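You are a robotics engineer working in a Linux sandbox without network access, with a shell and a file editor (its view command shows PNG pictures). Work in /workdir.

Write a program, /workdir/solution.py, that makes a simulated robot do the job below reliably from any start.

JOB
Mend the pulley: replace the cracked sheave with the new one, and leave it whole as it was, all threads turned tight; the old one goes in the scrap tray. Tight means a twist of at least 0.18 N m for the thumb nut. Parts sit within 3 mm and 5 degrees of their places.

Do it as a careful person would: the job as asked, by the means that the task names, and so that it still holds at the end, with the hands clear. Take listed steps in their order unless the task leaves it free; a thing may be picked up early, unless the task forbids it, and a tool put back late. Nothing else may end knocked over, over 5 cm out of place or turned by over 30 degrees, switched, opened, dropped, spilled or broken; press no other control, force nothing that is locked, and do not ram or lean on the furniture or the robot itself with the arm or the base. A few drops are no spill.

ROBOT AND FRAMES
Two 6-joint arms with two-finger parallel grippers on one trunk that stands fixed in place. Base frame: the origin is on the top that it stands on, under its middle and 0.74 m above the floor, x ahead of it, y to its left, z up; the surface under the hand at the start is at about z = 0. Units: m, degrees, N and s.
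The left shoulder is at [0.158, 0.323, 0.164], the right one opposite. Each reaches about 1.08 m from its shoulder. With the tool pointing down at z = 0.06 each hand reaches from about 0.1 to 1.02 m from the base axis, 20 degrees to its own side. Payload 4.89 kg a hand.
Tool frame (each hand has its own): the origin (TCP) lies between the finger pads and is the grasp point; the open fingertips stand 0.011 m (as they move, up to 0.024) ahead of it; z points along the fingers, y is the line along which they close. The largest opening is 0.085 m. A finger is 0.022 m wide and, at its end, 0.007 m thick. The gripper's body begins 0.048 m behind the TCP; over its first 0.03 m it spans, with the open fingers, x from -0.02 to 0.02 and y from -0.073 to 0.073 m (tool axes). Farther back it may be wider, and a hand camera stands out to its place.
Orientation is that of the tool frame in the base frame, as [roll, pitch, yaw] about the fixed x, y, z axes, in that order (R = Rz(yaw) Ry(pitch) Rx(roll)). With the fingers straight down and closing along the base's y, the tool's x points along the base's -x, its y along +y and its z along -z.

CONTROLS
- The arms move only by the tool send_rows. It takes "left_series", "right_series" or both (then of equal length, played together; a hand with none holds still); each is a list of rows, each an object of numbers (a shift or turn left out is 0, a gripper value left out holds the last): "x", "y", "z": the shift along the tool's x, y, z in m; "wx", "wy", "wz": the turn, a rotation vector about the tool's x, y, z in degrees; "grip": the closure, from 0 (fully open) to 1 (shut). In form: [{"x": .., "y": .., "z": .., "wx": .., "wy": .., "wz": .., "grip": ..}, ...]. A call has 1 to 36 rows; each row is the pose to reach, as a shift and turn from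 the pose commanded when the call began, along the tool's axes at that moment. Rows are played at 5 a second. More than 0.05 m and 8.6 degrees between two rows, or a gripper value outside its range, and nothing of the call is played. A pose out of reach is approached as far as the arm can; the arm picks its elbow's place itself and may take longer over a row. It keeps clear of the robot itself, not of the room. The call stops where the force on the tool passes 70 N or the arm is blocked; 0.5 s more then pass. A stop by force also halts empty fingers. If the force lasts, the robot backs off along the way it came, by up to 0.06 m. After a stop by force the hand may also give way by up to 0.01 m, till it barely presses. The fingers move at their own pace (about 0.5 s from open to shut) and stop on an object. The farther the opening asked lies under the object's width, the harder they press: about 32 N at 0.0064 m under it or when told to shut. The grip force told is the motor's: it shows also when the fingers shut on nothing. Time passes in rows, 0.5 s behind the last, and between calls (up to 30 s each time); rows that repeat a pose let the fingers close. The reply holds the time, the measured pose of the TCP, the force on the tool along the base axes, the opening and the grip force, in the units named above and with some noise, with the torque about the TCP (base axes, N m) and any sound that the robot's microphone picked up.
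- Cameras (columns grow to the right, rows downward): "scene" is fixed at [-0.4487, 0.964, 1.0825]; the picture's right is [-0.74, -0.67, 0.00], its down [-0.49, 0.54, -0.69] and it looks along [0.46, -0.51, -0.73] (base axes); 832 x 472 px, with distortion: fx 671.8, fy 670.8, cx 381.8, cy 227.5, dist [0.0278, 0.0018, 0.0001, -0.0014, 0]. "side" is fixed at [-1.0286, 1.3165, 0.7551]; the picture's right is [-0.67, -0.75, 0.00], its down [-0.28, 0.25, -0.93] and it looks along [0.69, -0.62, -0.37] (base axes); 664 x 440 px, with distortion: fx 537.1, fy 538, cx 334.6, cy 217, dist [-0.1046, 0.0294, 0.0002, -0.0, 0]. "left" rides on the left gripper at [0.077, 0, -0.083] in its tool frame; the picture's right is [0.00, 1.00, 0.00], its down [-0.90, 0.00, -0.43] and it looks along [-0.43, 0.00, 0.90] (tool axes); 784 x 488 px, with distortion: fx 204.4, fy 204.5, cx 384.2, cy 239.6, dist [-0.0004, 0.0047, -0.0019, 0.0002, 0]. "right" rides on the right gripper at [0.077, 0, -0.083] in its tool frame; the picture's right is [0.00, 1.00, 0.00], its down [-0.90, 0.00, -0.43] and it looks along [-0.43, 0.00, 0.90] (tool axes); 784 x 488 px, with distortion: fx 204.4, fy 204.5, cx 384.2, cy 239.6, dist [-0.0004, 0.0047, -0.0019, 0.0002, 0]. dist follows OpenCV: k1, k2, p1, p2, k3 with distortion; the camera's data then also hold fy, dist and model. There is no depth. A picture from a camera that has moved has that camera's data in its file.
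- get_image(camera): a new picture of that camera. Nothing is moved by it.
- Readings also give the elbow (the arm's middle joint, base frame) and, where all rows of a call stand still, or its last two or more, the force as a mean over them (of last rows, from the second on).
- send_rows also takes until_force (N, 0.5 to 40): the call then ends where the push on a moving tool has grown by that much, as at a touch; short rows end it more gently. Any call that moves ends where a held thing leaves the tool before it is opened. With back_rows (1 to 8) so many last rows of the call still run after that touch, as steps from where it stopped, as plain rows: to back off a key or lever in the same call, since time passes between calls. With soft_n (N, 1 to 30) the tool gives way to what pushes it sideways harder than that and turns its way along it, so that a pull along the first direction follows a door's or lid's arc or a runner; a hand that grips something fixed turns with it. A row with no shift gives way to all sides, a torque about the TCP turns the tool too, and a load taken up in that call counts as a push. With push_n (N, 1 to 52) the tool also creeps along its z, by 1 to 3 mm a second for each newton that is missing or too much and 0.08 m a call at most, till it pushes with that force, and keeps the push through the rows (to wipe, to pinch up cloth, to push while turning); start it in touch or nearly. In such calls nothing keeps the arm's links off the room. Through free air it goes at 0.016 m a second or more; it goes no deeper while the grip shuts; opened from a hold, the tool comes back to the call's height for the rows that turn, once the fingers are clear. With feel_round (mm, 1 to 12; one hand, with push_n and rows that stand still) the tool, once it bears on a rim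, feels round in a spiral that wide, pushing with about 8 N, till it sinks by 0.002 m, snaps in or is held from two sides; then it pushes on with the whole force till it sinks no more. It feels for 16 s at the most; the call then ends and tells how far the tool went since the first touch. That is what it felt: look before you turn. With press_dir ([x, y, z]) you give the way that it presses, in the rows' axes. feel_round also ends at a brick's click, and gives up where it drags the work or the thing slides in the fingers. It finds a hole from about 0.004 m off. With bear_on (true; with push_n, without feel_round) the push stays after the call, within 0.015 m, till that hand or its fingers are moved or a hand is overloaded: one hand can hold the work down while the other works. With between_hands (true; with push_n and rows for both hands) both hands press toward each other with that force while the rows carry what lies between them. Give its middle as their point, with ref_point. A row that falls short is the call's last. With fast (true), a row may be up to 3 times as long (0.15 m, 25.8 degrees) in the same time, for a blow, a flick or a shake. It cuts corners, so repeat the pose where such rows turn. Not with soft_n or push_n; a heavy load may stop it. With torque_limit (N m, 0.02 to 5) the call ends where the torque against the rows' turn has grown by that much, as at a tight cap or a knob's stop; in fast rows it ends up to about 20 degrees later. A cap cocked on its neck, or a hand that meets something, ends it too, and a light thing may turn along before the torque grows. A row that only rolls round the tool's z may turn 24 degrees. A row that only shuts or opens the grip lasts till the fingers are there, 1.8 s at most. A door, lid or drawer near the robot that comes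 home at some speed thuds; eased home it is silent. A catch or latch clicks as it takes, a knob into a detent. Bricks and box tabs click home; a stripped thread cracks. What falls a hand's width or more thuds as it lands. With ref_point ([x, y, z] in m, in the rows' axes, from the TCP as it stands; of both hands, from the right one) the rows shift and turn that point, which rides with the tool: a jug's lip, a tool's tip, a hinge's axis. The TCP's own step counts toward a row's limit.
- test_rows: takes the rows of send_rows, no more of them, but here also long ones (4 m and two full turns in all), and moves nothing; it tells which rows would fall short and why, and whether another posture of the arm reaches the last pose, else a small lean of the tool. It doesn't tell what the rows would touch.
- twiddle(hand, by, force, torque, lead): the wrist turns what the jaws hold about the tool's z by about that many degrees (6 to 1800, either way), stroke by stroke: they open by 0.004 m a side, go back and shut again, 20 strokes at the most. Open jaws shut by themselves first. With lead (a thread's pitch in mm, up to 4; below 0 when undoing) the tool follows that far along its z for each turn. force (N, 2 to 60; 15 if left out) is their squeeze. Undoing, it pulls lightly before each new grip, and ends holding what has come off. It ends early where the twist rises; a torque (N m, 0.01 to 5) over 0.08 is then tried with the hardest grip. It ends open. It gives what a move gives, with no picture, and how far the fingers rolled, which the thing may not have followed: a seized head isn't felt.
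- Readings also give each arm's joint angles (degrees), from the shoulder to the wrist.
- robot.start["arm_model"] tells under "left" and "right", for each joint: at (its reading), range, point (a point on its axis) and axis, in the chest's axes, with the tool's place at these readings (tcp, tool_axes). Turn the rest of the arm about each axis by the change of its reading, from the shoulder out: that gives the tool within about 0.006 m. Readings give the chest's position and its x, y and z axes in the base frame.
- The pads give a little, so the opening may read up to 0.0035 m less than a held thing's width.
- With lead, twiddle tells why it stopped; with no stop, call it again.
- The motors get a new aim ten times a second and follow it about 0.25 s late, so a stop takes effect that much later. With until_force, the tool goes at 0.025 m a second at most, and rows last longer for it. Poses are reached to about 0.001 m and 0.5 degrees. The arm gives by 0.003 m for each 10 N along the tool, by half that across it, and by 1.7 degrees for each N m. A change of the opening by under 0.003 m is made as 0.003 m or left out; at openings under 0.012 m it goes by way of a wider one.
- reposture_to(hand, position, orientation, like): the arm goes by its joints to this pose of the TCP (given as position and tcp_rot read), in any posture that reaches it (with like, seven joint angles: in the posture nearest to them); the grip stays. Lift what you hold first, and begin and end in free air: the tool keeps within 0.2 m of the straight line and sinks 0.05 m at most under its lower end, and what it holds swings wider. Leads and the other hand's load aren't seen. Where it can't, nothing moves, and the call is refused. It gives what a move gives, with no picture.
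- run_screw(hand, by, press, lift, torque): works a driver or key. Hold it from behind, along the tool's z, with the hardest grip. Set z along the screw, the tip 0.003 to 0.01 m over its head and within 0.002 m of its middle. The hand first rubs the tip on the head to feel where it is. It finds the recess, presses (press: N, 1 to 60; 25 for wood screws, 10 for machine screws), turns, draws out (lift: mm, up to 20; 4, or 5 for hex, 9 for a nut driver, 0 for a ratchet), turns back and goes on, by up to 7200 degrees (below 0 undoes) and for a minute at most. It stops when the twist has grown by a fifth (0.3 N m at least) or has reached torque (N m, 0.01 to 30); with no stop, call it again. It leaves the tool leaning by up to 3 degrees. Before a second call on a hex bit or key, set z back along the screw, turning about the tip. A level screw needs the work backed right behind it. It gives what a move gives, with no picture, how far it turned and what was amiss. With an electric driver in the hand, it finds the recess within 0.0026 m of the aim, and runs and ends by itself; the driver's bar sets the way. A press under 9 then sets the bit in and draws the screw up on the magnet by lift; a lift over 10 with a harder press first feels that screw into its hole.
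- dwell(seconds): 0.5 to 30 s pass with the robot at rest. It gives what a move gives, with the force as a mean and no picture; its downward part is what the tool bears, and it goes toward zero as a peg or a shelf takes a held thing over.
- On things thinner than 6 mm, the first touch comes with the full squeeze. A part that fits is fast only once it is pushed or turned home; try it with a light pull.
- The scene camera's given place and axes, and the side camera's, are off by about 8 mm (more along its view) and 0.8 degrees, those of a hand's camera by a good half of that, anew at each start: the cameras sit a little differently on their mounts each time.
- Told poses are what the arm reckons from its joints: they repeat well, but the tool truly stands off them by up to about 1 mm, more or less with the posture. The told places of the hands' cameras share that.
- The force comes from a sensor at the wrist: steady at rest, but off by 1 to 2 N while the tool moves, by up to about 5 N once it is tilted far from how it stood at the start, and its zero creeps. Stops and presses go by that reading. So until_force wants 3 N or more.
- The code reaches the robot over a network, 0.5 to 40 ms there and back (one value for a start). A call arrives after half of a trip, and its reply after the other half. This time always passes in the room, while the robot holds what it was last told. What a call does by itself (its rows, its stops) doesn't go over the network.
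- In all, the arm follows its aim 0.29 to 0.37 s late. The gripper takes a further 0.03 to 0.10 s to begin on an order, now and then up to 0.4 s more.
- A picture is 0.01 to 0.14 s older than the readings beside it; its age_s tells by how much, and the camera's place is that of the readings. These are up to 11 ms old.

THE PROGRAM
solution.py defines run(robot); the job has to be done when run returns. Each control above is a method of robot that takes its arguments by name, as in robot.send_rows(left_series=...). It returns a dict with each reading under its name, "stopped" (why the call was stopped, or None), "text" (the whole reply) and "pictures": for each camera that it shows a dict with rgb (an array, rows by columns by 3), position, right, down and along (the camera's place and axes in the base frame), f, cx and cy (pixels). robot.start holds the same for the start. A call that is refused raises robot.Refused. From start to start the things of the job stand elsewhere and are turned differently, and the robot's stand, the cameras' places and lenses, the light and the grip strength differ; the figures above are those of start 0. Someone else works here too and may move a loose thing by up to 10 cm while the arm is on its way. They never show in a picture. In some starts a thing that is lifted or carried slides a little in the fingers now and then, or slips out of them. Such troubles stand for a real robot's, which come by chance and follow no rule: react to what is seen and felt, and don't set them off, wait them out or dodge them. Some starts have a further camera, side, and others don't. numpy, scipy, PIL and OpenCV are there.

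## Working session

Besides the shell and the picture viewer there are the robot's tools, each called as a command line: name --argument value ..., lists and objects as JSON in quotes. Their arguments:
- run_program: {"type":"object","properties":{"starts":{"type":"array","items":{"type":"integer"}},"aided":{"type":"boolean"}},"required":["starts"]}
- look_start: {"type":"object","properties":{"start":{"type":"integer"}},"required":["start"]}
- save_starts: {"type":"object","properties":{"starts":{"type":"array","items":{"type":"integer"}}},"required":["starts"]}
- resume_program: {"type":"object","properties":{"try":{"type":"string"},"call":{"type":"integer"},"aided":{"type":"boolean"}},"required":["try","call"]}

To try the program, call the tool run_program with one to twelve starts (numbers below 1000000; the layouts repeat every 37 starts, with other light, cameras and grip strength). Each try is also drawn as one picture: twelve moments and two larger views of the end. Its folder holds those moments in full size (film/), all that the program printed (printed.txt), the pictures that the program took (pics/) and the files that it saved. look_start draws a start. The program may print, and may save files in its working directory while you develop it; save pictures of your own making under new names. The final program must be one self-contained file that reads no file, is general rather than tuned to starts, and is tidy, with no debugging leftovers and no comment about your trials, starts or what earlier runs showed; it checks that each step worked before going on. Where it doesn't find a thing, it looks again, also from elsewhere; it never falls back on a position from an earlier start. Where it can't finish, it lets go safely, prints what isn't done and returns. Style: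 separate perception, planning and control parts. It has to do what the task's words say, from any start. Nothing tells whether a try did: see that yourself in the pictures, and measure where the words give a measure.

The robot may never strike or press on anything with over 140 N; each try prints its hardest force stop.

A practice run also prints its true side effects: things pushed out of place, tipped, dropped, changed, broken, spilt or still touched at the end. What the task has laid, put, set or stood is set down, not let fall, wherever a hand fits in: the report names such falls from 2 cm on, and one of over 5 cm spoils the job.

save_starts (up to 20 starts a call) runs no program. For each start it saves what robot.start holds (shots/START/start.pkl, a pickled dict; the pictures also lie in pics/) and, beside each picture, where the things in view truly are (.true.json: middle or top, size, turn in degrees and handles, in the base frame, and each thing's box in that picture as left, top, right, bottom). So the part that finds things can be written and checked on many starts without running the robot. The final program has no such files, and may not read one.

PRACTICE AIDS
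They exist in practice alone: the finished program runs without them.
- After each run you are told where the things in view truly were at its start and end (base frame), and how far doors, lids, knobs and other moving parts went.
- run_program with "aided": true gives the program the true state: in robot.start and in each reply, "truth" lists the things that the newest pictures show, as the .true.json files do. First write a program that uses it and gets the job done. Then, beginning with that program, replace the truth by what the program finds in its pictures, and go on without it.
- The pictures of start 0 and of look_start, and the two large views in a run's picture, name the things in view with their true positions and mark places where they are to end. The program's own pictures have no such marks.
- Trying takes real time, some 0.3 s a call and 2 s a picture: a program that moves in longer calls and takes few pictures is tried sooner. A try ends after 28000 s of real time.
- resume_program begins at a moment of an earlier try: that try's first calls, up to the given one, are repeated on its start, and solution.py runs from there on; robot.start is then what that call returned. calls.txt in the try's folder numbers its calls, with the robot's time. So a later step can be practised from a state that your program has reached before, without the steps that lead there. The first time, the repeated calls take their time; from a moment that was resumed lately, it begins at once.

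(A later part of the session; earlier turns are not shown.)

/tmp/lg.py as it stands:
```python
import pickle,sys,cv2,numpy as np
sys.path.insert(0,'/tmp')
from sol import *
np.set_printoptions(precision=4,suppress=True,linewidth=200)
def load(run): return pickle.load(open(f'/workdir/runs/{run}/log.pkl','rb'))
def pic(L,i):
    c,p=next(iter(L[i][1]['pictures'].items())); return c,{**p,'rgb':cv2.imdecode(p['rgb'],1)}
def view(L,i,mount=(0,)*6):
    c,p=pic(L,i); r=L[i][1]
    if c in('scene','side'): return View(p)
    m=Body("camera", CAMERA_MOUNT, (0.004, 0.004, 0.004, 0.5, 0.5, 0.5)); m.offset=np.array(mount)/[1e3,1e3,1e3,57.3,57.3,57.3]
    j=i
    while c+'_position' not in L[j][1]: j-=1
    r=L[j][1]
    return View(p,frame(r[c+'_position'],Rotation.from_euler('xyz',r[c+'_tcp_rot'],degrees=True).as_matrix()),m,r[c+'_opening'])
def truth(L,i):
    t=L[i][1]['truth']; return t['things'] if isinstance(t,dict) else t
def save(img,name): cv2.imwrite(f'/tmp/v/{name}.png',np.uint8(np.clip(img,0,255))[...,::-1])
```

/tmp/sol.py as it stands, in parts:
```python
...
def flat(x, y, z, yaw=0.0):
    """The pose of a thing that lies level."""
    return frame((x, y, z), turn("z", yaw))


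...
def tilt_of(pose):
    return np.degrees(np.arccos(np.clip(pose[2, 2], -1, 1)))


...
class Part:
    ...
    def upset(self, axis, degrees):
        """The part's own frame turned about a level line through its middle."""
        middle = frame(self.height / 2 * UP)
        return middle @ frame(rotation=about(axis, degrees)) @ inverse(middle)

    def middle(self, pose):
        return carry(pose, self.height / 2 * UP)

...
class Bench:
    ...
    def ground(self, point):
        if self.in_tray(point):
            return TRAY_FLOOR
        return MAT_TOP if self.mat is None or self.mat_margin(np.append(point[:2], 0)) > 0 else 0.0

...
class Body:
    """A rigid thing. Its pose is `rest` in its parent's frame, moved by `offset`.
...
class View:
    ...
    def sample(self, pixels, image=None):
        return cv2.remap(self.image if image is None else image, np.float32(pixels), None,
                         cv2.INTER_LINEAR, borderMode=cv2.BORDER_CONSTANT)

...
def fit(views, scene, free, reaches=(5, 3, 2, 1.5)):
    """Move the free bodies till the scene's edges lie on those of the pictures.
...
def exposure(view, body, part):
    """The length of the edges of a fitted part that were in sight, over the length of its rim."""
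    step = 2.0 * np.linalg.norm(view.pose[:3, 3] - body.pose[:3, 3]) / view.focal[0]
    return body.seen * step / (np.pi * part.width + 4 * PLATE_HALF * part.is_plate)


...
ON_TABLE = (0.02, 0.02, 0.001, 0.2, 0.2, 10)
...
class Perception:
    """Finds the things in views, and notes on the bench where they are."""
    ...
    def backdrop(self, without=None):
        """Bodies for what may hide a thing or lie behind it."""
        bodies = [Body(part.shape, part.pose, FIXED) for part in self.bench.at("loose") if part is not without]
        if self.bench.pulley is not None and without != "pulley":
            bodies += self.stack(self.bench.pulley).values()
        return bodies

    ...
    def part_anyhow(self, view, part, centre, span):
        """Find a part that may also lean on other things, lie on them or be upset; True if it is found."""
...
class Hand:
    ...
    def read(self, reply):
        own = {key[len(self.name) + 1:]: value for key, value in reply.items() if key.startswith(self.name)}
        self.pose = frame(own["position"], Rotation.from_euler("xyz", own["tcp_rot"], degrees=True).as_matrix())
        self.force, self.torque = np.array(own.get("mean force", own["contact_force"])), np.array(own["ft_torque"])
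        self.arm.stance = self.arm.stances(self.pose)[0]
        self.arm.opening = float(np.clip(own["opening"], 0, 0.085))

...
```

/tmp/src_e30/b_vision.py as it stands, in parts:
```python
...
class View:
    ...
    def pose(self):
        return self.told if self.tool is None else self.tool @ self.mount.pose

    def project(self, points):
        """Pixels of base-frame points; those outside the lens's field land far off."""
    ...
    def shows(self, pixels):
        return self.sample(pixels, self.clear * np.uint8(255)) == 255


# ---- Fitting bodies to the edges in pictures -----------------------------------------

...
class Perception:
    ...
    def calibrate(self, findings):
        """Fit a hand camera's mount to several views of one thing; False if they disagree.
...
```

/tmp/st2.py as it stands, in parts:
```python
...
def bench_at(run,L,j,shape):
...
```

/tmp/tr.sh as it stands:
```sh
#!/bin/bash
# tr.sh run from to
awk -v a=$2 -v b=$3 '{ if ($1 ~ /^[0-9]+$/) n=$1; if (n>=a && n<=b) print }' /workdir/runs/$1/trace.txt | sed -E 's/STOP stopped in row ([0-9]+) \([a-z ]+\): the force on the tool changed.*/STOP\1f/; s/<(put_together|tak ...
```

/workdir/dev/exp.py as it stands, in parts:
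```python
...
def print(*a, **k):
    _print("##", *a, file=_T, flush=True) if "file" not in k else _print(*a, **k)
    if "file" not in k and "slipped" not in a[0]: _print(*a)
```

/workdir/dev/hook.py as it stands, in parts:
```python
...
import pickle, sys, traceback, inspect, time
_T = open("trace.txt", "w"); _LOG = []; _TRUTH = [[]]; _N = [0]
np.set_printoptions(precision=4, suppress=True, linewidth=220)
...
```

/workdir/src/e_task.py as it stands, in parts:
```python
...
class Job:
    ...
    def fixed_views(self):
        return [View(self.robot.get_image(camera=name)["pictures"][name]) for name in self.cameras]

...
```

```bash
cd /workdir; g() { bash /tmp/tr.sh $1 $2 $3 170 | grep -v "come_up\|open_to\|sightings\|^ *part\|^ *pulley\|go<slide<come_down\|PIC" | sed -E 's/ q7 [-0-9.]+//; s/ Tz [-0-9.]+//; s/ F \[[^]]*\]//; s/  +/ /g; s/go<travel<//'| cut -c1-140; }; echo == 26; g 032_start26 400 416 | head -24; echo == 23;  g 032_start23 118 172 | head -44
```

```text
== 26
 ANYHOW second thumb nut True False [0.202 0.204 0.01 ] tilt 0 | true [([0.201,0.207,0.01],180)]
402 r lower<come_down<take<_take2 12 t750 [0.2024,0.2041,0.0297] op 0.0441 
403 r shut_on<grasp<take<_take2 1 t751 [0.2023,0.2041,0.0299] op 0.0255 
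404 r go<slide<rise<take 6 t753 [0.2022,0.2038,0.0747] op 0.0255 
405 r hover<line_up 4 t754 [0.2349,0.2059,0.1048] op 0.0255 
406 r hover<line_up 2 t756 [0.2536,0.207,0.1087] op 0.0384 
## Mishap: the second thumb nut slipped from the fingers.
407 r view_of<fell_home 7 t758 [0.2809,0.2296,0.1532] op 0.0851 
409 r view_of<inspect 11 t762 [0.2665,0.2307,0.1276] op 0.0851 
 ANYHOW second thumb nut True True [0.244 0.21 0.01 ] tilt 180 | true [([0.244,0.21,0.01],180)]
411 r hover<reach_for 16 t768 [0.2337,0.2133,0.1174] op 0.0445 
 ANYHOW second thumb nut True False [0.245 0.209 0.01 ] tilt 0 | true [([0.244,0.21,0.01],180)]
413 r hover<reach_for 9 t772 [0.2443,0.2094,0.1193] op 0.0445 
 ANYHOW second thumb nut True True [0.244 0.21 0.01 ] tilt 180 | true [([0.244,0.21,0.01],180)]
415 r hover<reach_for 8 t777 [0.2335,0.213,0.1169] op 0.0445 
 ANYHOW second thumb nut True False [0.244 0.209 0.01 ] tilt 0 | true [([0.244,0.21,0.01],180)]
== 23
 ANYHOW first thumb nut False False [0.333 0.187 0.016] tilt 90 | true [([0.253,0.207,0.066],0),([0.317,0.153,0.073],90)]
119 r look_round<find_part 13 t245 [0.3378,0.1637,0.1253] op 0.0848 
 ANYHOW first thumb nut False False [0.333 0.187 0.016] tilt 90 | true [([0.253,0.207,0.066],0),([0.317,0.153,0.073],90)]
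121 r view_of<overviews 5 t249 [0.3368,0.2196,0.2814] op 0.0848 
123 r rest<use 20 t255 [0.3603,-0.2201,0.3408] op 0.0848 
124 r view_of<overviews 11 t259 [0.2495,0.0721,0.2807] op 0.0848 
126 r view_of<inspect 6 t262 [0.3321,0.2026,0.1279] op 0.0848 
 ANYHOW first thumb nut False False [0.333 0.187 0.016] tilt 90 | true [([0.253,0.207,0.066],0),([0.317,0.153,0.073],90)]
128 r view_of<inspect 2 t266 [0.3025,0.1491,0.1276] op 0.0848 
 ANYHOW first thumb nut True True [0.334 0.186 0.016] tilt 90 | true [([0.317,0.153,0.073],90)]
130 r hover<reach_for 18 t273 [0.3349,0.1865,0.1208] op 0.0446 
 ANYHOW first thumb nut False True [0.334 0.186 0.016] tilt 90 | true [([0.253,0.207,0.066],0),([0.317,0.153,0.073],90)]
133 r lower<come_down<take<_take2 23 t281 [0.3348,0.1867,0.0305] op 0.0439 
134 r shut_on<grasp<take<_take2 1 t282 [0.3348,0.1868,0.0304] op 0.0 
## Mishap: the fingers didn't shut on the first thumb nut.
143 r hover<reach_for 1 t292 [0.3345,0.1864,0.1205] op 0.0439 
 ANYHOW first thumb nut False True [0.334 0.186 0.016] tilt 90 | true [([0.253,0.207,0.066],0),([0.317,0.153,0.073],90)]
145 r view_of<inspect 3 t295 [0.3157,0.1762,0.1285] op 0.0848 
 ANYHOW first thumb nut False False [0.334 0.186 0.016] tilt 90 | true [([0.253,0.207,0.066],0),([0.317,0.153,0.073],90)]
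147 r look_round<find_part 3 t299 [0.3123,0.1832,0.1249] op 0.0848 
 ANYHOW first thumb nut False False [0.334 0.186 0.016] tilt 90 | true [([0.253,0.207,0.066],0),([0.317,0.153,0.073],90)]
149 r look_round<find_part 13 t304 [0.332,0.2167,0.1252] op 0.0848 
 ANYHOW first thumb nut False False [0.334 0.186 0.016] tilt 90 | true [([0.253,0.207,0.066],0),([0.317,0.153,0.073],90)]
151 r look_round<find_part 15 t310 [0.3663,0.19,0.1251] op 0.0848 
 ANYHOW first thumb nut False False [0.334 0.186 0.016] tilt 90 | true [([0.253,0.207,0.066],0),([0.317,0.153,0.073],90)]
153 r look_round<find_part 13 t316 [0.3384,0.1626,0.1253] op 0.0848 
 ANYHOW first thumb nut False False [0.334 0.186 0.016] tilt 90 | true [([0.253,0.207,0.066],0),([0.317,0.153,0.073],90)]
155 r view_of<overviews 5 t319 [0.339,0.2181,0.2819] op 0.0848 
157 r rest<use 20 t325 [0.361,-0.2195,0.341] op 0.0848 
158 r view_of<overviews 11 t329 [0.2499,0.0718,0.2812] op 0.0848 
160 r view_of<inspect 6 t331 [0.3322,0.2032,0.1285] op 0.0848 
 ANYHOW first thumb nut False False [0.334 0.186 0.016] tilt 90 | true [([0.253,0.207,0.066],0),([0.317,0.153,0.073],90)]
162 r view_of<inspect 2 t336 [0.2983,0.1518,0.1279] op 0.0848 
 ANYHOW first thumb nut True True [0.324 0.167 0.043] tilt 29 | true [([0.317,0.153,0.073],90)]
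164 r rest<use 12 t342 [0.3592,-0.2204,0.3401] op 0.0848 
165 l calibrate<reach_for 19 t347 [0.2854,0.5337,0.2592] op 0.0851 
166 l calibrate<reach_for 11 t350 [0.3094,0.1931,0.1289] op 0.0851 
168 l calibrate<reach_for 13 t353 [0.3472,0.1833,0.1289] op 0.0851 
170 l calibrate<reach_for 15 t357 [0.3306,0.1433,0.1291] op 0.0851 
172 l calibrate<reach_for 13 t360 [0.2976,0.163,0.1293] op 0.0851 
```

```bash
cd /tmp; ls /workdir/runs | wc -l; ls /workdir/runs/*/log.pkl | wc -l; cat > nutset.py <<'EOF'
from lg import *
import glob,re,os
out=[]
for f in sorted(glob.glob('/workdir/runs/0[12-3]*/log.pkl')):
    run=f.split('/')[-2]
    try: L=load(run)
    except Exception as e: continue
    if 'truth' not in L[0][1]: continue
    tr=open(f.replace('log.pkl','trace.txt')).read()
    cal=re.findall(r'(\d+) PIC (\w+) look<calibrate[^\n]*\n(?:    [^\n]*\n)*?    calibrate True \[([^\]]*)\]',tr)
    mounts={c:(int(n),np.array(m.split(),float)) for n,c,m in cal}
    where={int(n):w for n,w in re.findall(r'(\d+) PIC \w+ (\S+)',tr)}
    for i,(name,r) in enumerate(L):
        if name!='get_image' or 'truth' not in r: continue
        c=next(iter(r['pictures']))
        if c not in mounts or i<mounts[c][0]: continue
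        nuts=[t for t in truth(L,i) if t['name']=='thumb nut' and 'centre' in t and t['centre'][2]<0.0115 and (t['tilt']<3 or t['tilt']>177)]
        if not nuts: continue
        v=None
        for t in nuts:
            if v is None: v=view(L,i,mounts[c][1])
            ctr=np.array(t['centre']); d=v.pose[:3,3]-ctr
            if np.linalg.norm(d)>0.26: continue
            px=v.project(ctr[None])
            if not v.shows(px[None]).all(): continue
            out.append(dict(run=run,i=i,mount=mounts[c][1],centre=ctr,down=t['tilt']>90,dist=np.linalg.norm(d),ang=np.degrees(np.arccos(d[2]/np.linalg.norm(d))),px=px[0],where=where.get(i),
               crop=cv2.getRectSubPix(pic(L,i)[1]['rgb'],(48,48),tuple(map(float,px[0])))))
pickle.dump(out,open('/tmp/nutset.pkl','wb'))
print(len(out),sum(o['down'] for o in out))
EOF
time python3 nutset.py; sed -n 57,112p /workdir/src/b_vision.py; sed -n 193,320p /workdir/src/b_vision.py
```

```text
154
146
3748 168
class View:
    """A picture and where it was taken from. For a hand's camera that is tool and mount."""

    def __init__(self, picture, tool=None, mount=None, opening=None):
        self.image = balance_white(picture["rgb"])
        self.focal = np.array([picture["f"], picture.get("fy", picture["f"])])
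        self.centre = np.array([picture["cx"], picture["cy"]])
        self.dist = list(picture.get("dist", [0.0] * 5))
        axes = np.array([picture[name] for name in ("right", "down", "along")]).T
        self.told = frame(picture["position"], axes)
        self.tool, self.mount = tool, mount
        self.clear = np.ones(self.image.shape[:2], np.uint8)
        if tool is not None:
            self.mask_gripper(opening)

    @property
    def pose(self):
        return self.told if self.tool is None else self.tool @ self.mount.pose

    def project(self, points):
        """Pixels of base-frame points; those outside the lens's field land far off."""
        local = carry(inverse(self.pose), points)
        x, y = np.moveaxis(local[..., :2] / np.maximum(local[..., 2:], 1e-3), -1, 0)
        r2 = x * x + y * y
        k1, k2, p1, p2, k3 = self.dist
        gain = 1 + r2 * (k1 + r2 * (k2 + r2 * k3))
        bent = np.stack([x * gain + 2 * p1 * x * y + p2 * (r2 + 2 * x * x),
                         y * gain + 2 * p2 * x * y + p1 * (r2 + 2 * y * y)], -1)
        field = 1.3 * ((self.centre / self.focal) ** 2).sum()
        return np.where((r2 < field)[..., None], bent * self.focal + self.centre, -1e4)

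    def mask_gripper(self, opening):
        tip, inner = finger_tip(opening), opening / 2
        blocks = [box_corners((-0.022, 0.022), (-0.04, 0.04), (-0.066, -0.054))]
        for side in (-1, 1):
            pad = box_corners((-0.0125, 0.0125), (side * (inner - 0.0005), side * (inner + 0.009)),
                              (tip - 0.04, tip + 0.001))
            knuckle = box_corners((-0.016, 0.016), (side * inner, side * (inner + 0.024)),
                                  (tip - 0.05, tip - 0.03))
            root = box_corners((-0.021, 0.021), (side * 0.005, side * 0.075), (-0.066, -0.056))
            blocks += [np.vstack([pad, knuckle]), np.vstack([knuckle, root])]
        for block in blocks:
            local = carry(inverse(self.mount.pose), block)
            pixels = local[:, :2] / np.maximum(local[:, 2:], 0.005) * self.focal + self.centre
            cv2.fillConvexPoly(self.clear, cv2.convexHull(np.int32(np.round(pixels))), 0)
        self.clear = cv2.erode(self.clear, np.ones((5, 5), np.uint8))

    def sample(self, pixels, image=None):
        return cv2.remap(self.image if image is None else image, np.float32(pixels), None,
                         cv2.INTER_LINEAR, borderMode=cv2.BORDER_CONSTANT)

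    def shows(self, pixels):
        return self.sample(pixels, self.clear * np.uint8(255)) == 255


# ---- Fitting bodies to the edges in pictures -----------------------------------------


def contour(body, eye, step):
    """Points of a body's silhouettes and marks in its frame, with tangents and normals."""
    eye = carry(inverse(body.pose), eye)
    pieces = []
    for solid in body.solids:
        points, normals = outline(solid.x, solid.half, solid.radius, step)
        facing = ((eye - points) * normals).sum(1) > 0
        for z, side in ((solid.top, 1), (solid.bottom, -1)):
            in_sight = side * (eye[2] - z) > 0
            seen = facing | in_sight
            pieces.append((points[seen] + z * UP, np.cross(UP, normals[seen]), normals[seen] + side * UP))
            for x, radius, _ in solid.marks * bool(in_sight):
                ring, outward = outline(x, 0, radius, step)
                pieces.append((ring + z * UP, np.cross(UP, outward), outward))
        toward = eye[:2] - (solid.x, 0)
        if not solid.half and np.hypot(*toward) > 3 * solid.radius:
            heights = np.arange(solid.bottom + step, solid.top - step / 2, step)
            for side in (-1, 1):
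                angle = np.arctan2(*toward[::-1]) + side * np.arccos(solid.radius / np.hypot(*toward))
                normal = np.array([np.cos(angle), np.sin(angle), 0])
                points = (solid.x, 0, 0) + solid.radius * normal + np.outer(heights, UP)
                pieces.append((points, np.tile(UP, (len(points), 1)), np.tile(normal, (len(points), 1))))
    return [np.vstack(column) for column in zip(*pieces)]


Edges = namedtuple("Edges", "view body points normals pixels weights")


def match_edges(view, body, scene, reach):
    """Find the body's visible edges in the picture, up to `reach` pixels from where they are due."""
    eye, pose = view.pose[:3, 3], body.pose
    pixel_size = np.linalg.norm(eye - pose[:3, 3]) / view.focal[0]
    own, tangents, outward = contour(body, eye, 2.0 * pixel_size)
    points, tangents, outward = carry(pose, own), tangents @ pose[:3, :3].T, outward @ pose[:3, :3].T
    sight = points - eye
    across = np.cross(sight, tangents)
    across *= (np.sign((across * outward).sum(1)) / (np.linalg.norm(across, axis=1) + 1e-12))[:, None]
    across *= np.linalg.norm(sight, axis=1)[:, None] / view.focal[0]
    probes = np.vstack([points + k * across for k in (-1.2, -0.2, 0.2, 1.2)])
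    stuff, depth = (a.reshape(4, -1) for a in first_hit(scene, eye, probes))
    mixes = MIXES[stuff[1], stuff[2]]
    due = view.project(points)
    along = view.project(points + 1e-4 * tangents) - due
    along /= np.linalg.norm(along, axis=1)[:, None] + 1e-12
    normals = along[:, ::-1] * (1, -1)
    normals *= np.sign((normals * (view.project(points + across) - due)).sum(1))[:, None]
    keep = ((stuff[0] == stuff[1]) & (stuff[2] == stuff[3]) & mixes.any(1)
            & (depth[1:3].min(0) > 0.985) & (depth[1] < 1.05))
    keep &= view.shows(due[:, None] + normals[:, None] * np.array([[-2.0], [2.0]])).all(1)
    own, due, along, normals, mixes = (a[keep] for a in (own, due, along, normals, mixes))
    if not len(own):
        return Edges(view, body, own, normals, due, np.zeros(0))

    steps = np.arange(-reach - 1.5, reach + 1.6, 0.5)
    line = due[:, None] + normals[:, None] * steps[:, None]
    colours = sum(view.sample(line + k * along[:, None]) for k in (-0.8, 0, 0.8)) / 3
    profile = cv2.GaussianBlur(np.einsum("nkc,nc->nk", colours, mixes), (5, 1), 1.0, sigmaY=0.01)
    fall = (profile[:, :-4] - profile[:, 4:]) / 2
    steps = steps[2:-2]
    peak = (fall[:, 1:-1] >= fall[:, :-2]) & (fall[:, 1:-1] > fall[:, 2:])
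    best = np.argmax(peak * fall[:, 1:-1] * np.exp(-0.5 * (steps[1:-1] / reach) ** 2), 1) + 1
    rows = np.arange(len(own))
    before, here, after = (fall[rows, best + k] for k in (-1, 0, 1))
    found = steps[best] + np.clip(0.25 * (before - after) / np.minimum(before - 2 * here + after, -1e-6), -0.5, 0.5)
    weights = peak[rows, best - 1] * np.clip((here - 2.5) / 8, 0, 1)
    return Edges(view, body, own, normals, due + normals * found[:, None], weights)


def misfit(edges):
    """How far each edge lies outside its model, in pixels."""
    due = edges.view.project(carry(edges.body.pose, edges.points))
    return ((edges.pixels - due) * edges.normals).sum(1)


def refine(matches, free, spread):
    """One robust Gauss-Newton step on the offsets of the free bodies."""
    column = {body: slice(6 * i, 6 * i + 6) for i, body in enumerate(free)}
    prior = np.concatenate([body.play for body in free]) ** -2
    hessian, gradient = np.diag(prior), -prior * np.concatenate([body.offset for body in free])
    for edges in matches:
        view, points = edges.view, carry(edges.body.pose, edges.points)
        due, errors = view.project(points), misfit(edges)
        slope = np.stack([((view.project(points + 1e-5 * axis) - due) * edges.normals).sum(1) / 1e-5
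                          for axis in np.eye(3)], 1)
        jacobian = np.zeros((len(points), len(prior)))
        for body, sign in [(b, 1) for b in edges.body.chain()] + [(view.mount, -1)]:
            if body in column:
                pose = view.pose if body is view.mount else body.pose
                moment = np.cross(points - pose[:3, 3], slope)
                jacobian[:, column[body]] = sign * np.hstack([slope @ pose[:3, :3], moment @ pose[:3, :3]])
        weights = edges.weights / (1 + (errors / spread) ** 2) ** 2
        hessian += jacobian.T @ (jacobian * weights[:, None])
        gradient += jacobian.T @ (weights * errors)
    step = np.linalg.solve(hessian, gradient)
    for body, where in column.items():
        body.offset = body.offset + step[where]


def fit(views, scene, free, reaches=(5, 3, 2, 1.5)):
    """Move the free bodies till the scene's edges lie on those of the pictures.

    Leaves in each body how many edge points were in sight and the share of them found.
    """
    moving = [body for body in scene if any(link in free for link in body.chain())]
    for reach in reaches:
        matches = [match_edges(view, body, scene, reach) for view in views for body in moving]
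        for spread in (reach, reach / 2, reach / 2):
            refine(matches, free, spread)
    for body in moving:
        found = np.concatenate([(np.abs(misfit(e)) < 0.9) & (e.weights > 0.1) for e in matches if e.body is body])
        body.seen, body.support = len(found), found.sum() / max(len(found), 1)
    return matches


def exposure(view, body, part):
    """The length of the edges of a fitted part that were in sight, over the length of its rim."""
    step = 2.0 * np.linalg.norm(view.pose[:3, 3] - body.pose[:3, 3]) / view.focal[0]
    return body.seen * step / (np.pi * part.width + 4 * PLATE_HALF * part.is_plate)


# ---- Seeking things anywhere in a picture --------------------------------------------

# A shade of the picture is greater at the inner points than at the outer ones.
Probe = namedtuple("Probe", "shade inner outer")
Sighting = namedtuple("Sighting", "score x y yaw")

real	1m19.259s
user	1m9.075s
sys	0m2.515s
```

```bash
cd /tmp; cat > ns2.py <<'EOF'
from lg import *
D=pickle.load(open('/tmp/nutset.pkl','rb'))
rng=np.random.default_rng(0)
dn=sorted([d for d in D if d['down']],key=lambda d:d['ang']); up=sorted([d for d in D if not d['down']],key=lambda d:d['ang'])
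print(np.histogram([d['ang'] for d in dn],np.arange(0,80,10))[0],np.histogram([d['ang'] for d in up],np.arange(0,80,10))[0])
def cell(d):
    im=cv2.resize(d['crop'][4:44,4:44],None,fx=3,fy=3,interpolation=cv2.INTER_CUBIC).copy()
    cv2.putText(im,'%d %.0f'%(d['ang'],d['dist']*100),(2,12),0,0.4,(255,0,0),1); return im
def row(S): return np.hstack([cell(d) for d in S])
def pick(S,lo,hi,n=12):
    S=[d for d in S if lo<=d['ang']<hi]; return [S[int(k)] for k in np.linspace(0,len(S)-1,n)]
save(np.vstack([row(pick(dn,0,12)),row(pick(up,0,12)),row(pick(dn,12,28)),row(pick(up,12,28)),row(pick(dn,28,60)),row(pick(up,28,60))]),'last')
EOF
python3 ns2.py; sed -n 1,31p /workdir/src/b_vision.py
```

```text
[31 75 50  5  4  2  1] [ 249  523 1265  963  463  114    2]


# ======================================================================================
# Perception
# ======================================================================================

CAMERA_MOUNT = frame((0.077, 0.0, -0.0824),
                     np.array([[0.0, -0.9026, -0.4305], [1.0, 0.0, 0.0], [0.0, -0.4305, 0.9026]]))

# The mix of red, green and blue that is greater in the first stuff than in the second.
WARM, BRIGHT, YELLOW = (1.0, 0.0, -1.0), (0.4, 0.4, 0.4), (-1.3, 1.9, -0.6)
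CONTRAST = {
    ("wood", "ground"): WARM, ("wood", "steel"): WARM, ("wood", "hole"): (1.0, 0.3, -0.3),
    ("wood", "olive"): (1.0, 0.0, 0.0),
    ("brass", "ground"): WARM, ("brass", "steel"): WARM, ("brass", "white"): WARM,
    ("brass", "hole"): (0.7, 0.6, -0.3), ("brass", "olive"): (0.6, 0.6, 0.0),
    ("brass", "wood"): YELLOW,
    ("white", "ground"): BRIGHT, ("white", "wood"): (0.0, 0.2, 1.0), ("white", "olive"): BRIGHT,
    ("olive", "ground"): (0.0, 1.6, -1.6),
    ("brass", "knurl"): (0.0, 1.0, -0.3), ("white", "groove"): BRIGHT,
}
STUFFS = ["ground", "hole", "wood", "brass", "steel", "white", "olive", "knurl", "groove", "mirror"]
# On its rim a nut mirrors the table and a sheave's faces are in shade: from this cosine of the tilt down.
DIM_FACES = {"brass": 0.6, "white": 0.3, "olive": 0.3}
FLANKS = {"brass": "knurl", "white": "groove", "olive": "groove"}
MIXES = np.zeros((len(STUFFS), len(STUFFS), 3))
for (_more, _less), _mix in CONTRAST.items():
    MIXES[STUFFS.index(_more), STUFFS.index(_less)] = _mix
    MIXES[STUFFS.index(_less), STUFFS.index(_more)] = np.negative(_mix)
```

View /tmp/v/last.png

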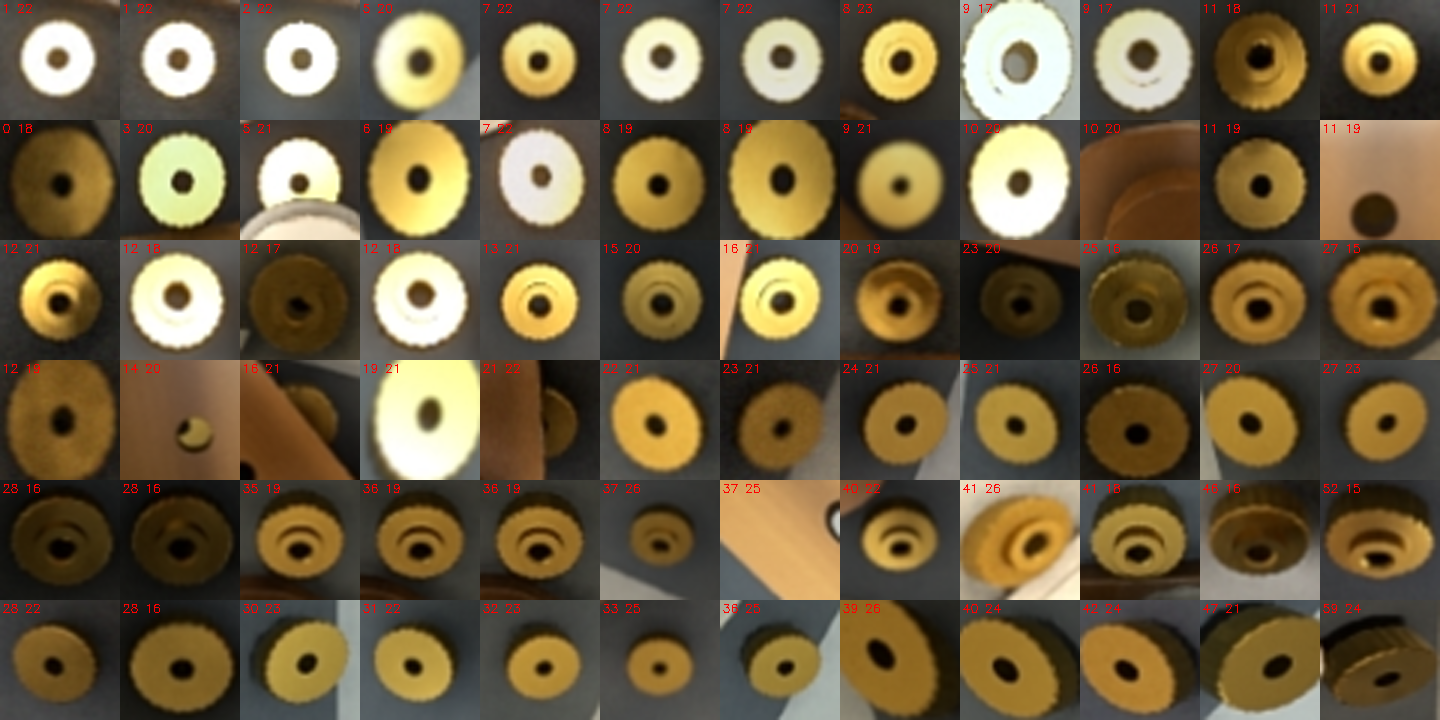

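```bash
cd /tmp; cat st2.py | head -50; sed -n '/def viewpoints/,/def grips/p' /workdir/src/c_plan.py
```

```text
from lg import *
from crop import mount
import re,time
TN={'cheek':'outer cheek','nut':'thumb nut'}
def trace_before(run,j):
    out=[]
    for line in open(f'/workdir/runs/{run}/trace.txt'):
        m=re.match(r'(\d+) ',line)
        if m and int(m.group(1))>=j: break
        out.append(line)
    return ''.join(out)
def bench_at(run,L,j,shape):
    "bench rebuilt from the truth, with the part of this shape lost"
    b=Bench(); T=truth(L,j); tr=trace_before(run,j)
    m=re.findall(r'room True \[(.*?)\] \[(.*?)\]',tr)[-1]; a,c=([float(x) for x in s.split()] for s in m)
    b.mat,b.leaflet=flat(a[0],a[1],0,a[2]),flat(c[0],c[1],0,c[2]); b.walls=(a[0]+.43,a[1]-.69)
    t=[float(x) for x in re.findall(r'tray True \[(.*?)\]',tr)[-1].split()]; b.tray=flat(t[0],t[1],0,t[2])
    b.pulley=flat(*[float(x) for x in re.findall(r'pulley \[(.*?)\] shell',tr)[-1].split()])
    for p in b.parts: p.place='gone'
    lost=truth_=None
    for t in T:
        sh={v:k for k,v in TN.items()}.get(t['name'],t['name'])
        cands=[p for p in b.parts if p.shape==sh and p.place=='gone']
        if not cands: continue
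        if sh==shape and lost is None and (sh not in('sheave','nut') or min(t['tilt'],180-t['tilt'])>4):
            lost,truth_=cands[0],t; lost.place='lost'; lost.fallen=True; lost.pose=flat(*t['centre'][:2],0,t['yaw']); continue
        seat=[p for p in cands if np.linalg.norm((b.pulley@p.seat)[:2,3]-t['centre'][:2])<.008]
        if sh=='sheave' and seat:
            p=cands[0]; p.seat=flat(0,0,PLATE_TOP if t['centre'][2]<.03 else .033); p.place='pulley'
        elif seat: seat[0].place='pulley'
        else: p=cands[-1]; p.place='loose'; p.pose=flat(*t['centre'][:2],t['foot_top_z'][0],t['yaw'])
    return b,lost,truth_
def cases(run,name):
    n=0
    for line in open(f'/workdir/runs/{run}/trace.txt'):
        m=re.match(r'(\d+) ',line)
        if m: n=int(m.group(1)); cam=line.split()[2] if ' PIC ' in line else None
        m=re.match(r'\s+ANYHOW %s (True|False)'%name,line)
        if m and cam=='right': yield n,m.group(1)
if __name__=='__main__':
    shape=sys.argv[1]; name={'cracked sheave':'lower sheave','cheek':'outer cheek'}.get(shape,shape); lim=int(sys.argv[2])
    for run in sys.argv[3:]:
        try: cs=list(cases(run,name))
        except FileNotFoundError: continue
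        if not cs: continue
        L=load(run); res=[]
        for j,was in cs:
            b,p,t=bench_at(run,L,j,shape)
            if p is None or (t['tilt']<3 and t['centre'][2]<.016 and len(res)>=lim): continue
            if len(res)>=10: break
    def viewpoints(self, arm, target, distance, tilts, without=()):
        """Stances from which the hand's camera sees the target from about that far."""
        ray = turn("y", -17) @ UP
        eye = CAMERA_MOUNT[:3, 3]
        sight = beads(eye + 0.03 * ray, eye + (distance - 0.045) * ray, 0.006, 9)
        axes = [pointing_down(yaw, tilt) for tilt in tilts for yaw in range(0, 360, 15)]
        stances = arm.stances([frame(target - spin @ (eye + distance * ray), spin) for spin in axes])
        gripper = arm.gripper(None if arm.load else 0.085)
        return stances[(self.clearance(arm, stances, gripper) > ROOM)
                       & (self.clearance(arm, stances, np.vstack([gripper, sight]), without) > 0)]

    def viewpoint(self, arm, target, distance, without=()):
        for stretch, tilts in ((1, (0,)), (1, (-15, 15, -30, 30)), (1.35, (0, -15, 15, -30, 30)), (1.8, (0, -20, 20, 35))):
            stances = self.viewpoints(arm, target, stretch * distance, tilts, without)
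            if len(stances):
                return stances[np.argmin(arm.efforts(stances))]
        return None

    def ring_of_views(self, arm, target, without):
        """Up to four viewpoints, rolled as far from each other as may be."""
        ring = np.zeros((0, 6))
        for distance, tilts in ((0.17, (0,)), (0.22, (0,)), (0.22, (0, -15, 15, -30, 30)), (0.3, (0, -20, 20, -35, 35))):
            stances = self.viewpoints(arm, target, distance, tilts, without)
            if len(stances) >= 4:
                rolls = np.linspace(max(stances[:, 5].min(), -135), min(stances[:, 5].max(), 135), 4)
                leans = np.linalg.norm(stances[:, 3:5], axis=1)
                ring = stances[[np.argmin(np.abs(stances[:, 5] - roll) + 50 * leans) for roll in rolls]]
                if np.ptp(rolls) > 150:
                    break
        return ring if not len(ring) or abs(ring[0, 5] - arm.stance[5]) < abs(ring[-1, 5] - arm.stance[5]) else ring[::-1]

    # ---- Taking and putting ----------------------------------------------------------

    def rise_for(self, part, pose, in_pulley):
        """How far over its place a part is clear of what lies round it."""
        clear = OVER_PINS - part.heights(pose)[0]
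        return clear if in_pulley else max(clear, 0.045) if self.bench.by_pulley(part, pose) else 0.045

    def seat_yaws(self, part):
        """The turns of the tool about a part in the pulley at which the fingers miss the studs."""
        offsets = (0,) if part.is_plate else range(0, 180, 15) if part.shape == "nut" else (0, -12, 12, -24, 24)
        return np.array([offset + half for offset in offsets for half in (0, 180)], float)

    def grips(self, part, pose, in_pulley, plain):
```

```bash
cd /tmp; cat > ns3.py <<'EOF'
from st2 import *
import st2, itertools
D=pickle.load(open('/tmp/nutset.pkl','rb'))
rng=np.random.default_rng(0)
def bench_for(run,L,j,centre):
    T=truth(L,j); keep=[t for t in T if 'centre' in t and 'tilt' in t and not np.allclose(t['centre'],centre)]
    old=st2.truth; st2.truth=lambda L,j: keep
    try: b,_,_=bench_at(run,L,j,'none')
    finally: st2.truth=old
    p=[n for n in b.nuts if n.place=='gone'][0]; p.place='lost'; p.fallen=True; p.pose=flat(*centre[:2],0)
    return b,p
if __name__=='__main__':
    half=int(sys.argv[1])
    up=[d for d in D if not d['down'] and ('reach_for' in d['where'] or 'inspect' in d['where'] or 'take_stock' in d['where']) and np.abs(d['px']-(384,200)).max()<90]
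    S=[d for d in D if d['down']]+[up[k] for k in rng.choice(len(up),min(len(up),260),replace=False)]
    S.sort(key=lambda d:(d['run'],d['i'])); out=[]
    for n,(run,ds) in enumerate(itertools.groupby(S,lambda d:d['run'])):
        if n%2!=half: continue
        L=load(run)
        for d in ds:
            try: b,p=bench_for(run,L,d['i'],d['centre'])
            except Exception as e: continue
            v=view(L,d['i'],d['mount'])
            x,y=np.int32(d['px']); mask=np.zeros(v.image.shape[:2],bool); mask[max(y-110,0):y+110,max(x-110,0):x+110]=True
            v.image=np.float16(v.image*mask[...,None]) if v.image.dtype!=np.uint8 else v.image*mask[...,None]
            out.append((d,b,p,v))
    import zlib; open(f'/tmp/nutcases{half}.z','wb').write(zlib.compress(pickle.dumps(out),1)); print(len(out))
EOF
(python3 ns3.py 0 & python3 ns3.py 1; wait) 2>&1 | tail; ls -la /tmp/nutcases*; sed -n 42,55p /workdir/src/b_vision.py; sed -n 150,192p /workdir/src/b_vision.py
```

```text
203
225
-rw-r--r-- 1 agent agent 35891985 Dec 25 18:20 /tmp/nutcases0.z
-rw-r--r-- 1 agent agent 33293582 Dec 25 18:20 /tmp/nutcases1.z
def balance_white(rgb):
    """The picture with its colour cast taken out, judged by its greyest parts."""
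    image = np.asarray(rgb, np.float32)
    pixels = cv2.resize(image, None, fx=0.125, fy=0.125, interpolation=cv2.INTER_AREA).reshape(-1, 3)
    pixels = pixels[(pixels.min(1) > 35) & (pixels.max(1) < 245)]
    if len(pixels) < 50:
        return image
    hue = np.log(pixels / pixels[:, 1:2])
    cast = np.array([0.06, 0.0, -0.1])
    for width in (0.15, 0.08, 0.05, 0.04):
        weight = np.exp(-0.5 * ((hue - cast) ** 2).sum(1) / width ** 2) + 1e-9
        cast = weight @ hue / weight.sum()
    return image * np.exp(-cast).astype(np.float32)

def first_hit(bodies, eye, targets):
    """The stuff that is seen toward each target, and its depth (1 is at the target)."""
    depth, stuff = np.full(len(targets), np.inf), np.zeros(len(targets), int)
    for body in bodies:
        back = inverse(body.pose)
        own_eye = carry(back, eye)
        rays = carry(back, targets) - own_eye
        for solid in body.solids:
            entry = entry_depth(solid, own_eye, rays)
            hit = (entry < depth) & (entry > 0)
            depth[hit], stuff[hit] = entry[hit], STUFFS.index(solid.stuff)
            spot = own_eye + rays * np.where(hit, entry, 0)[:, None]
            on_face = hit & ((spot[:, 2] > solid.top - 1e-5) | (spot[:, 2] < solid.bottom + 1e-5))
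            if abs(back[2, 2]) < DIM_FACES.get(solid.stuff, 0):
                stuff[on_face] = STUFFS.index("ground")
            elif solid.stuff in FLANKS:
                stuff[hit & ~on_face] = STUFFS.index(FLANKS[solid.stuff])
            for x, radius, inside in solid.marks:
                stuff[on_face & (np.hypot(spot[:, 0] - x, spot[:, 1]) < radius)] = STUFFS.index(inside)
    return stuff, depth


def intrudes(body, others, sunk=0.0):
    """Whether a body reaches well into any of the others, or would if it sank by so much."""
    solid = body.solids[0]
    rim, _ = outline(solid.x, solid.half, solid.radius - 0.005, 0.006)
    points = carry(body.pose, np.vstack([rim, rim * 0.6]) + (solid.bottom + solid.top) / 2 * UP) - sunk * UP
    for other in others:
        x, y, z = carry(inverse(other.pose), points).T
        for solid in other.solids:
            aside = np.hypot(np.maximum(np.abs(x - solid.x) - solid.half, 0), y)
            if solid.radius > 0.01 and np.any((aside < solid.radius) & (z > solid.bottom) & (z < solid.top)):
                return True
    return False


def is_double(view, body, others):
    """Whether a body is one of the others over again, only taken to be a little nearer or farther."""
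    solid, eye = body.solids[0], view.pose[:3, 3]
    middle = carry(body.pose, solid.top / 2 * UP)
    sight = (middle - eye) / np.linalg.norm(middle - eye)
    offsets = [carry(other.pose, solid.top / 2 * UP) - middle for other in others if other.solids[0].radius == solid.radius]
    return any(abs(offset @ sight) < 0.03 and np.linalg.norm(np.cross(offset, sight)) < 0.005 for offset in offsets)
```

```bash
cd /tmp; cat > ns4.py <<'EOF'
from lg import *
import zlib
half=int(sys.argv[1]); C=pickle.loads(zlib.decompress(open(f'/tmp/nutcases{half}.z','rb').read())); R=[]
for d,b,p,v in C:
    v.image=np.float32(v.image); e=Perception(b); c=d['centre']
    ok=e.part_anyhow(v,p,c[:2],0.12)
    err=np.linalg.norm(p.middle(p.pose)-c) if ok else 9
    sup=[]
    for deg in (0,180):
        body=Body('nut',flat(c[0],c[1],b.ground(c))@p.upset((1,0,0),deg),ON_TABLE); fit([v],[body]+e.backdrop(p),[body],(6,4,2.5,1.5)); sup.append((body.support,exposure(v,body,p),body.pose))
    g=np.mgrid[-35:36,-35:36].transpose(1,2,0)*0.0004
    m=p.middle(p.pose) if err<0.006 else c
    patch=v.sample(v.project(np.dstack([g+m[:2],np.full(g.shape[:2],b.ground(c)+0.013)])))
    R.append(dict(d=d,ok=ok,err=err,tilt=tilt_of(p.pose),sup=sup,patch=patch,eye=v.pose[:3,3]-c))
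pickle.dump(R,open(f'/tmp/nutres{half}.pkl','wb'))
EOF
time (OMP_NUM_THREADS=1 python3 ns4.py 0 & OMP_NUM_THREADS=1 python3 ns4.py 1; wait); cat > ns5.py <<'EOF'
from lg import *
R=sum((pickle.load(open(f'/tmp/nutres{h}.pkl','rb')) for h in (0,1)),[])
for down in (True,False):
    for lo,hi in ((0,8),(8,12),(12,16),(16,22),(22,30),(30,70)):
        S=[r for r in R if r['d']['down']==down and lo<=r['d']['ang']<hi]; F=[r for r in S if r['err']<0.006]
        print('down' if down else 'up',lo,hi,'n',len(S),'found',len(F),'as up',sum(r['tilt']<20 for r in F),'as down',sum(r['tilt']>160 for r in F),'other',[int(r['tilt']) for r in F if 20<=r['tilt']<=160], 'missed',[(r['d']['run'][1:],r['d']['i'],round(r['sup'][down][1],2)) for r in S if r['err']>=0.006][:3])
EOF
python3 ns5.py
```

```text
down 0 8 n 22 found 13 as up 11 as down 2 other [] missed [('26_start37', 447, np.float64(1.36)), ('31_start1', 387, np.float64(1.15)), ('22_start17', 107, np.float64(1.27))]
down 8 12 n 16 found 11 as up 5 as down 6 other [] missed [('22_start35', 88, np.float64(0.99)), ('31_start1', 383, np.float64(1.09)), ('31_start1', 385, np.float64(1.04))]
down 12 16 n 61 found 54 as up 16 as down 38 other [] missed [('22_start35', 104, np.float64(1.09)), ('32_start7', 323, np.float64(1.15)), ('32_start7', 327, np.float64(1.13))]
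down 16 22 n 15 found 15 as up 1 as down 14 other [] missed []
down 22 30 n 42 found 42 as up 1 as down 41 other [] missed []
down 30 70 n 12 found 11 as up 0 as down 11 other [] missed [('26_start37', 458, np.float64(0.0))]
up 0 8 n 15 found 9 as up 9 as down 0 other [] missed [('24_start20', 143, np.float64(1.32)), ('29_start26', 195, np.float64(1.31)), ('30_start26', 175, np.float64(0.0))]
up 8 12 n 14 found 10 as up 10 as down 0 other [] missed [('30_start26', 183, np.float64(0.0)), ('30_start26', 201, np.float64(0.0)), ('23_start4', 205, np.float64(1.03))]
up 12 16 n 17 found 13 as up 13 as down 0 other [] missed [('30_start26', 193, np.float64(0.0)), ('31_start19', 138, np.float64(0.0)), ('31_start19', 140, np.float64(0.0))]
up 16 22 n 32 found 30 as up 30 as down 0 other [] missed [('32_start19', 270, np.float64(0.0)), ('29_start14', 168, np.float64(1.32))]
up 22 30 n 111 found 107 as up 107 as down 0 other [] missed [('32_start19', 141, np.float64(1.31)), ('24_start9', 175, np.float64(1.31)), ('24_start9', 177, np.float64(1.36))]
up 30 70 n 71 found 66 as up 66 as down 0 other [] missed [('30_start26', 171, np.float64(0.0)), ('30_start26', 187, np.float64(0.0)), ('32_start19', 130, np.float64(1.37))]
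real	9m37.651s
user	17m36.192s
sys	0m3.169s
```

```bash
cd /tmp; cat > ns6.py <<'EOF'
from lg import *
R=sum((pickle.load(open(f'/tmp/nutres{h}.pkl','rb')) for h in (0,1)),[])
R=[r for r in R if r['err']<0.006]
g=np.mgrid[-35:36,-35:36].transpose(1,2,0)*0.4; rad=np.hypot(g[...,0],g[...,1])
def feats(r):
    s=r['patch']@(0.7,0.6,-0.3)
    face=np.median(s[(rad>5)&(rad<10)]); core=np.percentile(s[rad<5.5],10)
    dark=np.clip((face-s)/(face-core+1e-6),0,1)
    m=(dark>0.5)&(rad<6.5); n,lab=cv2.connectedComponents(np.uint8(m)); 
    k=np.argmax(np.bincount(lab[m],minlength=n)) if m.any() else 0
    blob=lab==k; rb=np.sqrt(blob.sum()*0.16/np.pi); ctr=g[blob].mean(0)
    toward=r['eye'][:2]/np.linalg.norm(r['eye'][:2]); q=g-ctr; rr=np.hypot(q[...,0],q[...,1]); cs=(q@toward)/(rr+1e-6)
    prof=np.array([np.mean(s[(np.abs(rr-a)<0.35)&(cs>0.6)]) for a in np.arange(4.5,10.6,0.5)])/face
    dip=max(min(prof[:i].max(),prof[i+1:].max())-prof[i] for i in range(1,len(prof)-1))
    # darkness integral
    area=np.sqrt(dark[rr<5.2].sum()*0.16/np.pi)
    return rb,area,dip
F=np.array([feats(r) for r in R]); dn=np.array([r['d']['down'] for r in R]); ang=np.array([r['d']['ang'] for r in R]); asup=np.array([r['tilt']<20 for r in R])
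for name,m in (('up',~dn),('down as up',dn&asup),('down as down',dn&~asup)):
    print(name,m.sum())
    for k,fn in enumerate(('rb','area','dip')): print('  ',fn,np.round(np.percentile(F[m,k],[0,2,10,50,90,98,100]),2))
for r,f in zip(R,F):
    if r['d']['down'] and r['tilt']<20 and (f[0]<3.6 or r['d']['ang']>16): print(r['d']['run'],r['d']['i'],int(r['d']['ang']),np.round(f,2),[round(s[0],2) for s in r['sup']])
print()
for r,f in zip(R,F):
    if not r['d']['down'] and (f[0]>3.3 or f[2]>0.03): print(r['d']['run'],r['d']['i'],int(r['d']['ang']),np.round(f,2),[round(s[0],2) for s in r['sup']])
EOF
python3 ns6.py | head -60
```

```text
up 235
   rb [2.73 2.85 2.93 3.   3.13 3.21 3.46]
   area [2.9  3.03 3.09 3.15 3.27 3.41 3.63]
   dip [-0.01 -0.   -0.    0.    0.01  0.02  0.04]
down as up 34
   rb [3.18 3.39 3.6  3.7  3.84 3.93 3.93]
   area [3.23 3.46 3.63 3.74 3.88 3.9  3.9 ]
   dip [-0.   -0.    0.    0.02  0.09  0.21  0.42]
down as down 112
   rb [2.56 2.79 3.   3.41 3.73 3.88 4.12]
   area [2.62 2.87 3.07 3.46 3.76 3.84 4.01]
   dip [-0.01  0.01  0.04  0.15  0.36  0.56  0.58]
026_start37 470 21 [3.93 3.85 0.42] [np.float64(0.69), np.float64(0.54)]
032_start7 444 12 [3.59 3.58 0.02] [np.float64(0.63), np.float64(0.33)]
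022_start17 103 5 [ 3.5   3.64 -0.  ] [np.float64(0.92), np.float64(0.79)]
031_start31 503 12 [3.6  3.66 0.08] [np.float64(0.92), np.float64(0.85)]
032_start26 400 28 [3.18 3.23 0.1 ] [np.float64(0.83), np.float64(0.8)]

022_start2 76 21 [3.31 3.6  0.03] [np.float64(0.92), np.float64(0.58)]
031_start30 235 3 [ 3.31  3.63 -0.01] [np.float64(1.0), np.float64(0.57)]
018_start16 312 28 [2.88 3.1  0.04] [np.float64(0.92), np.float64(0.47)]
030_start3 253 25 [3.46 3.5  0.01] [np.float64(0.57), np.float64(0.61)]
```

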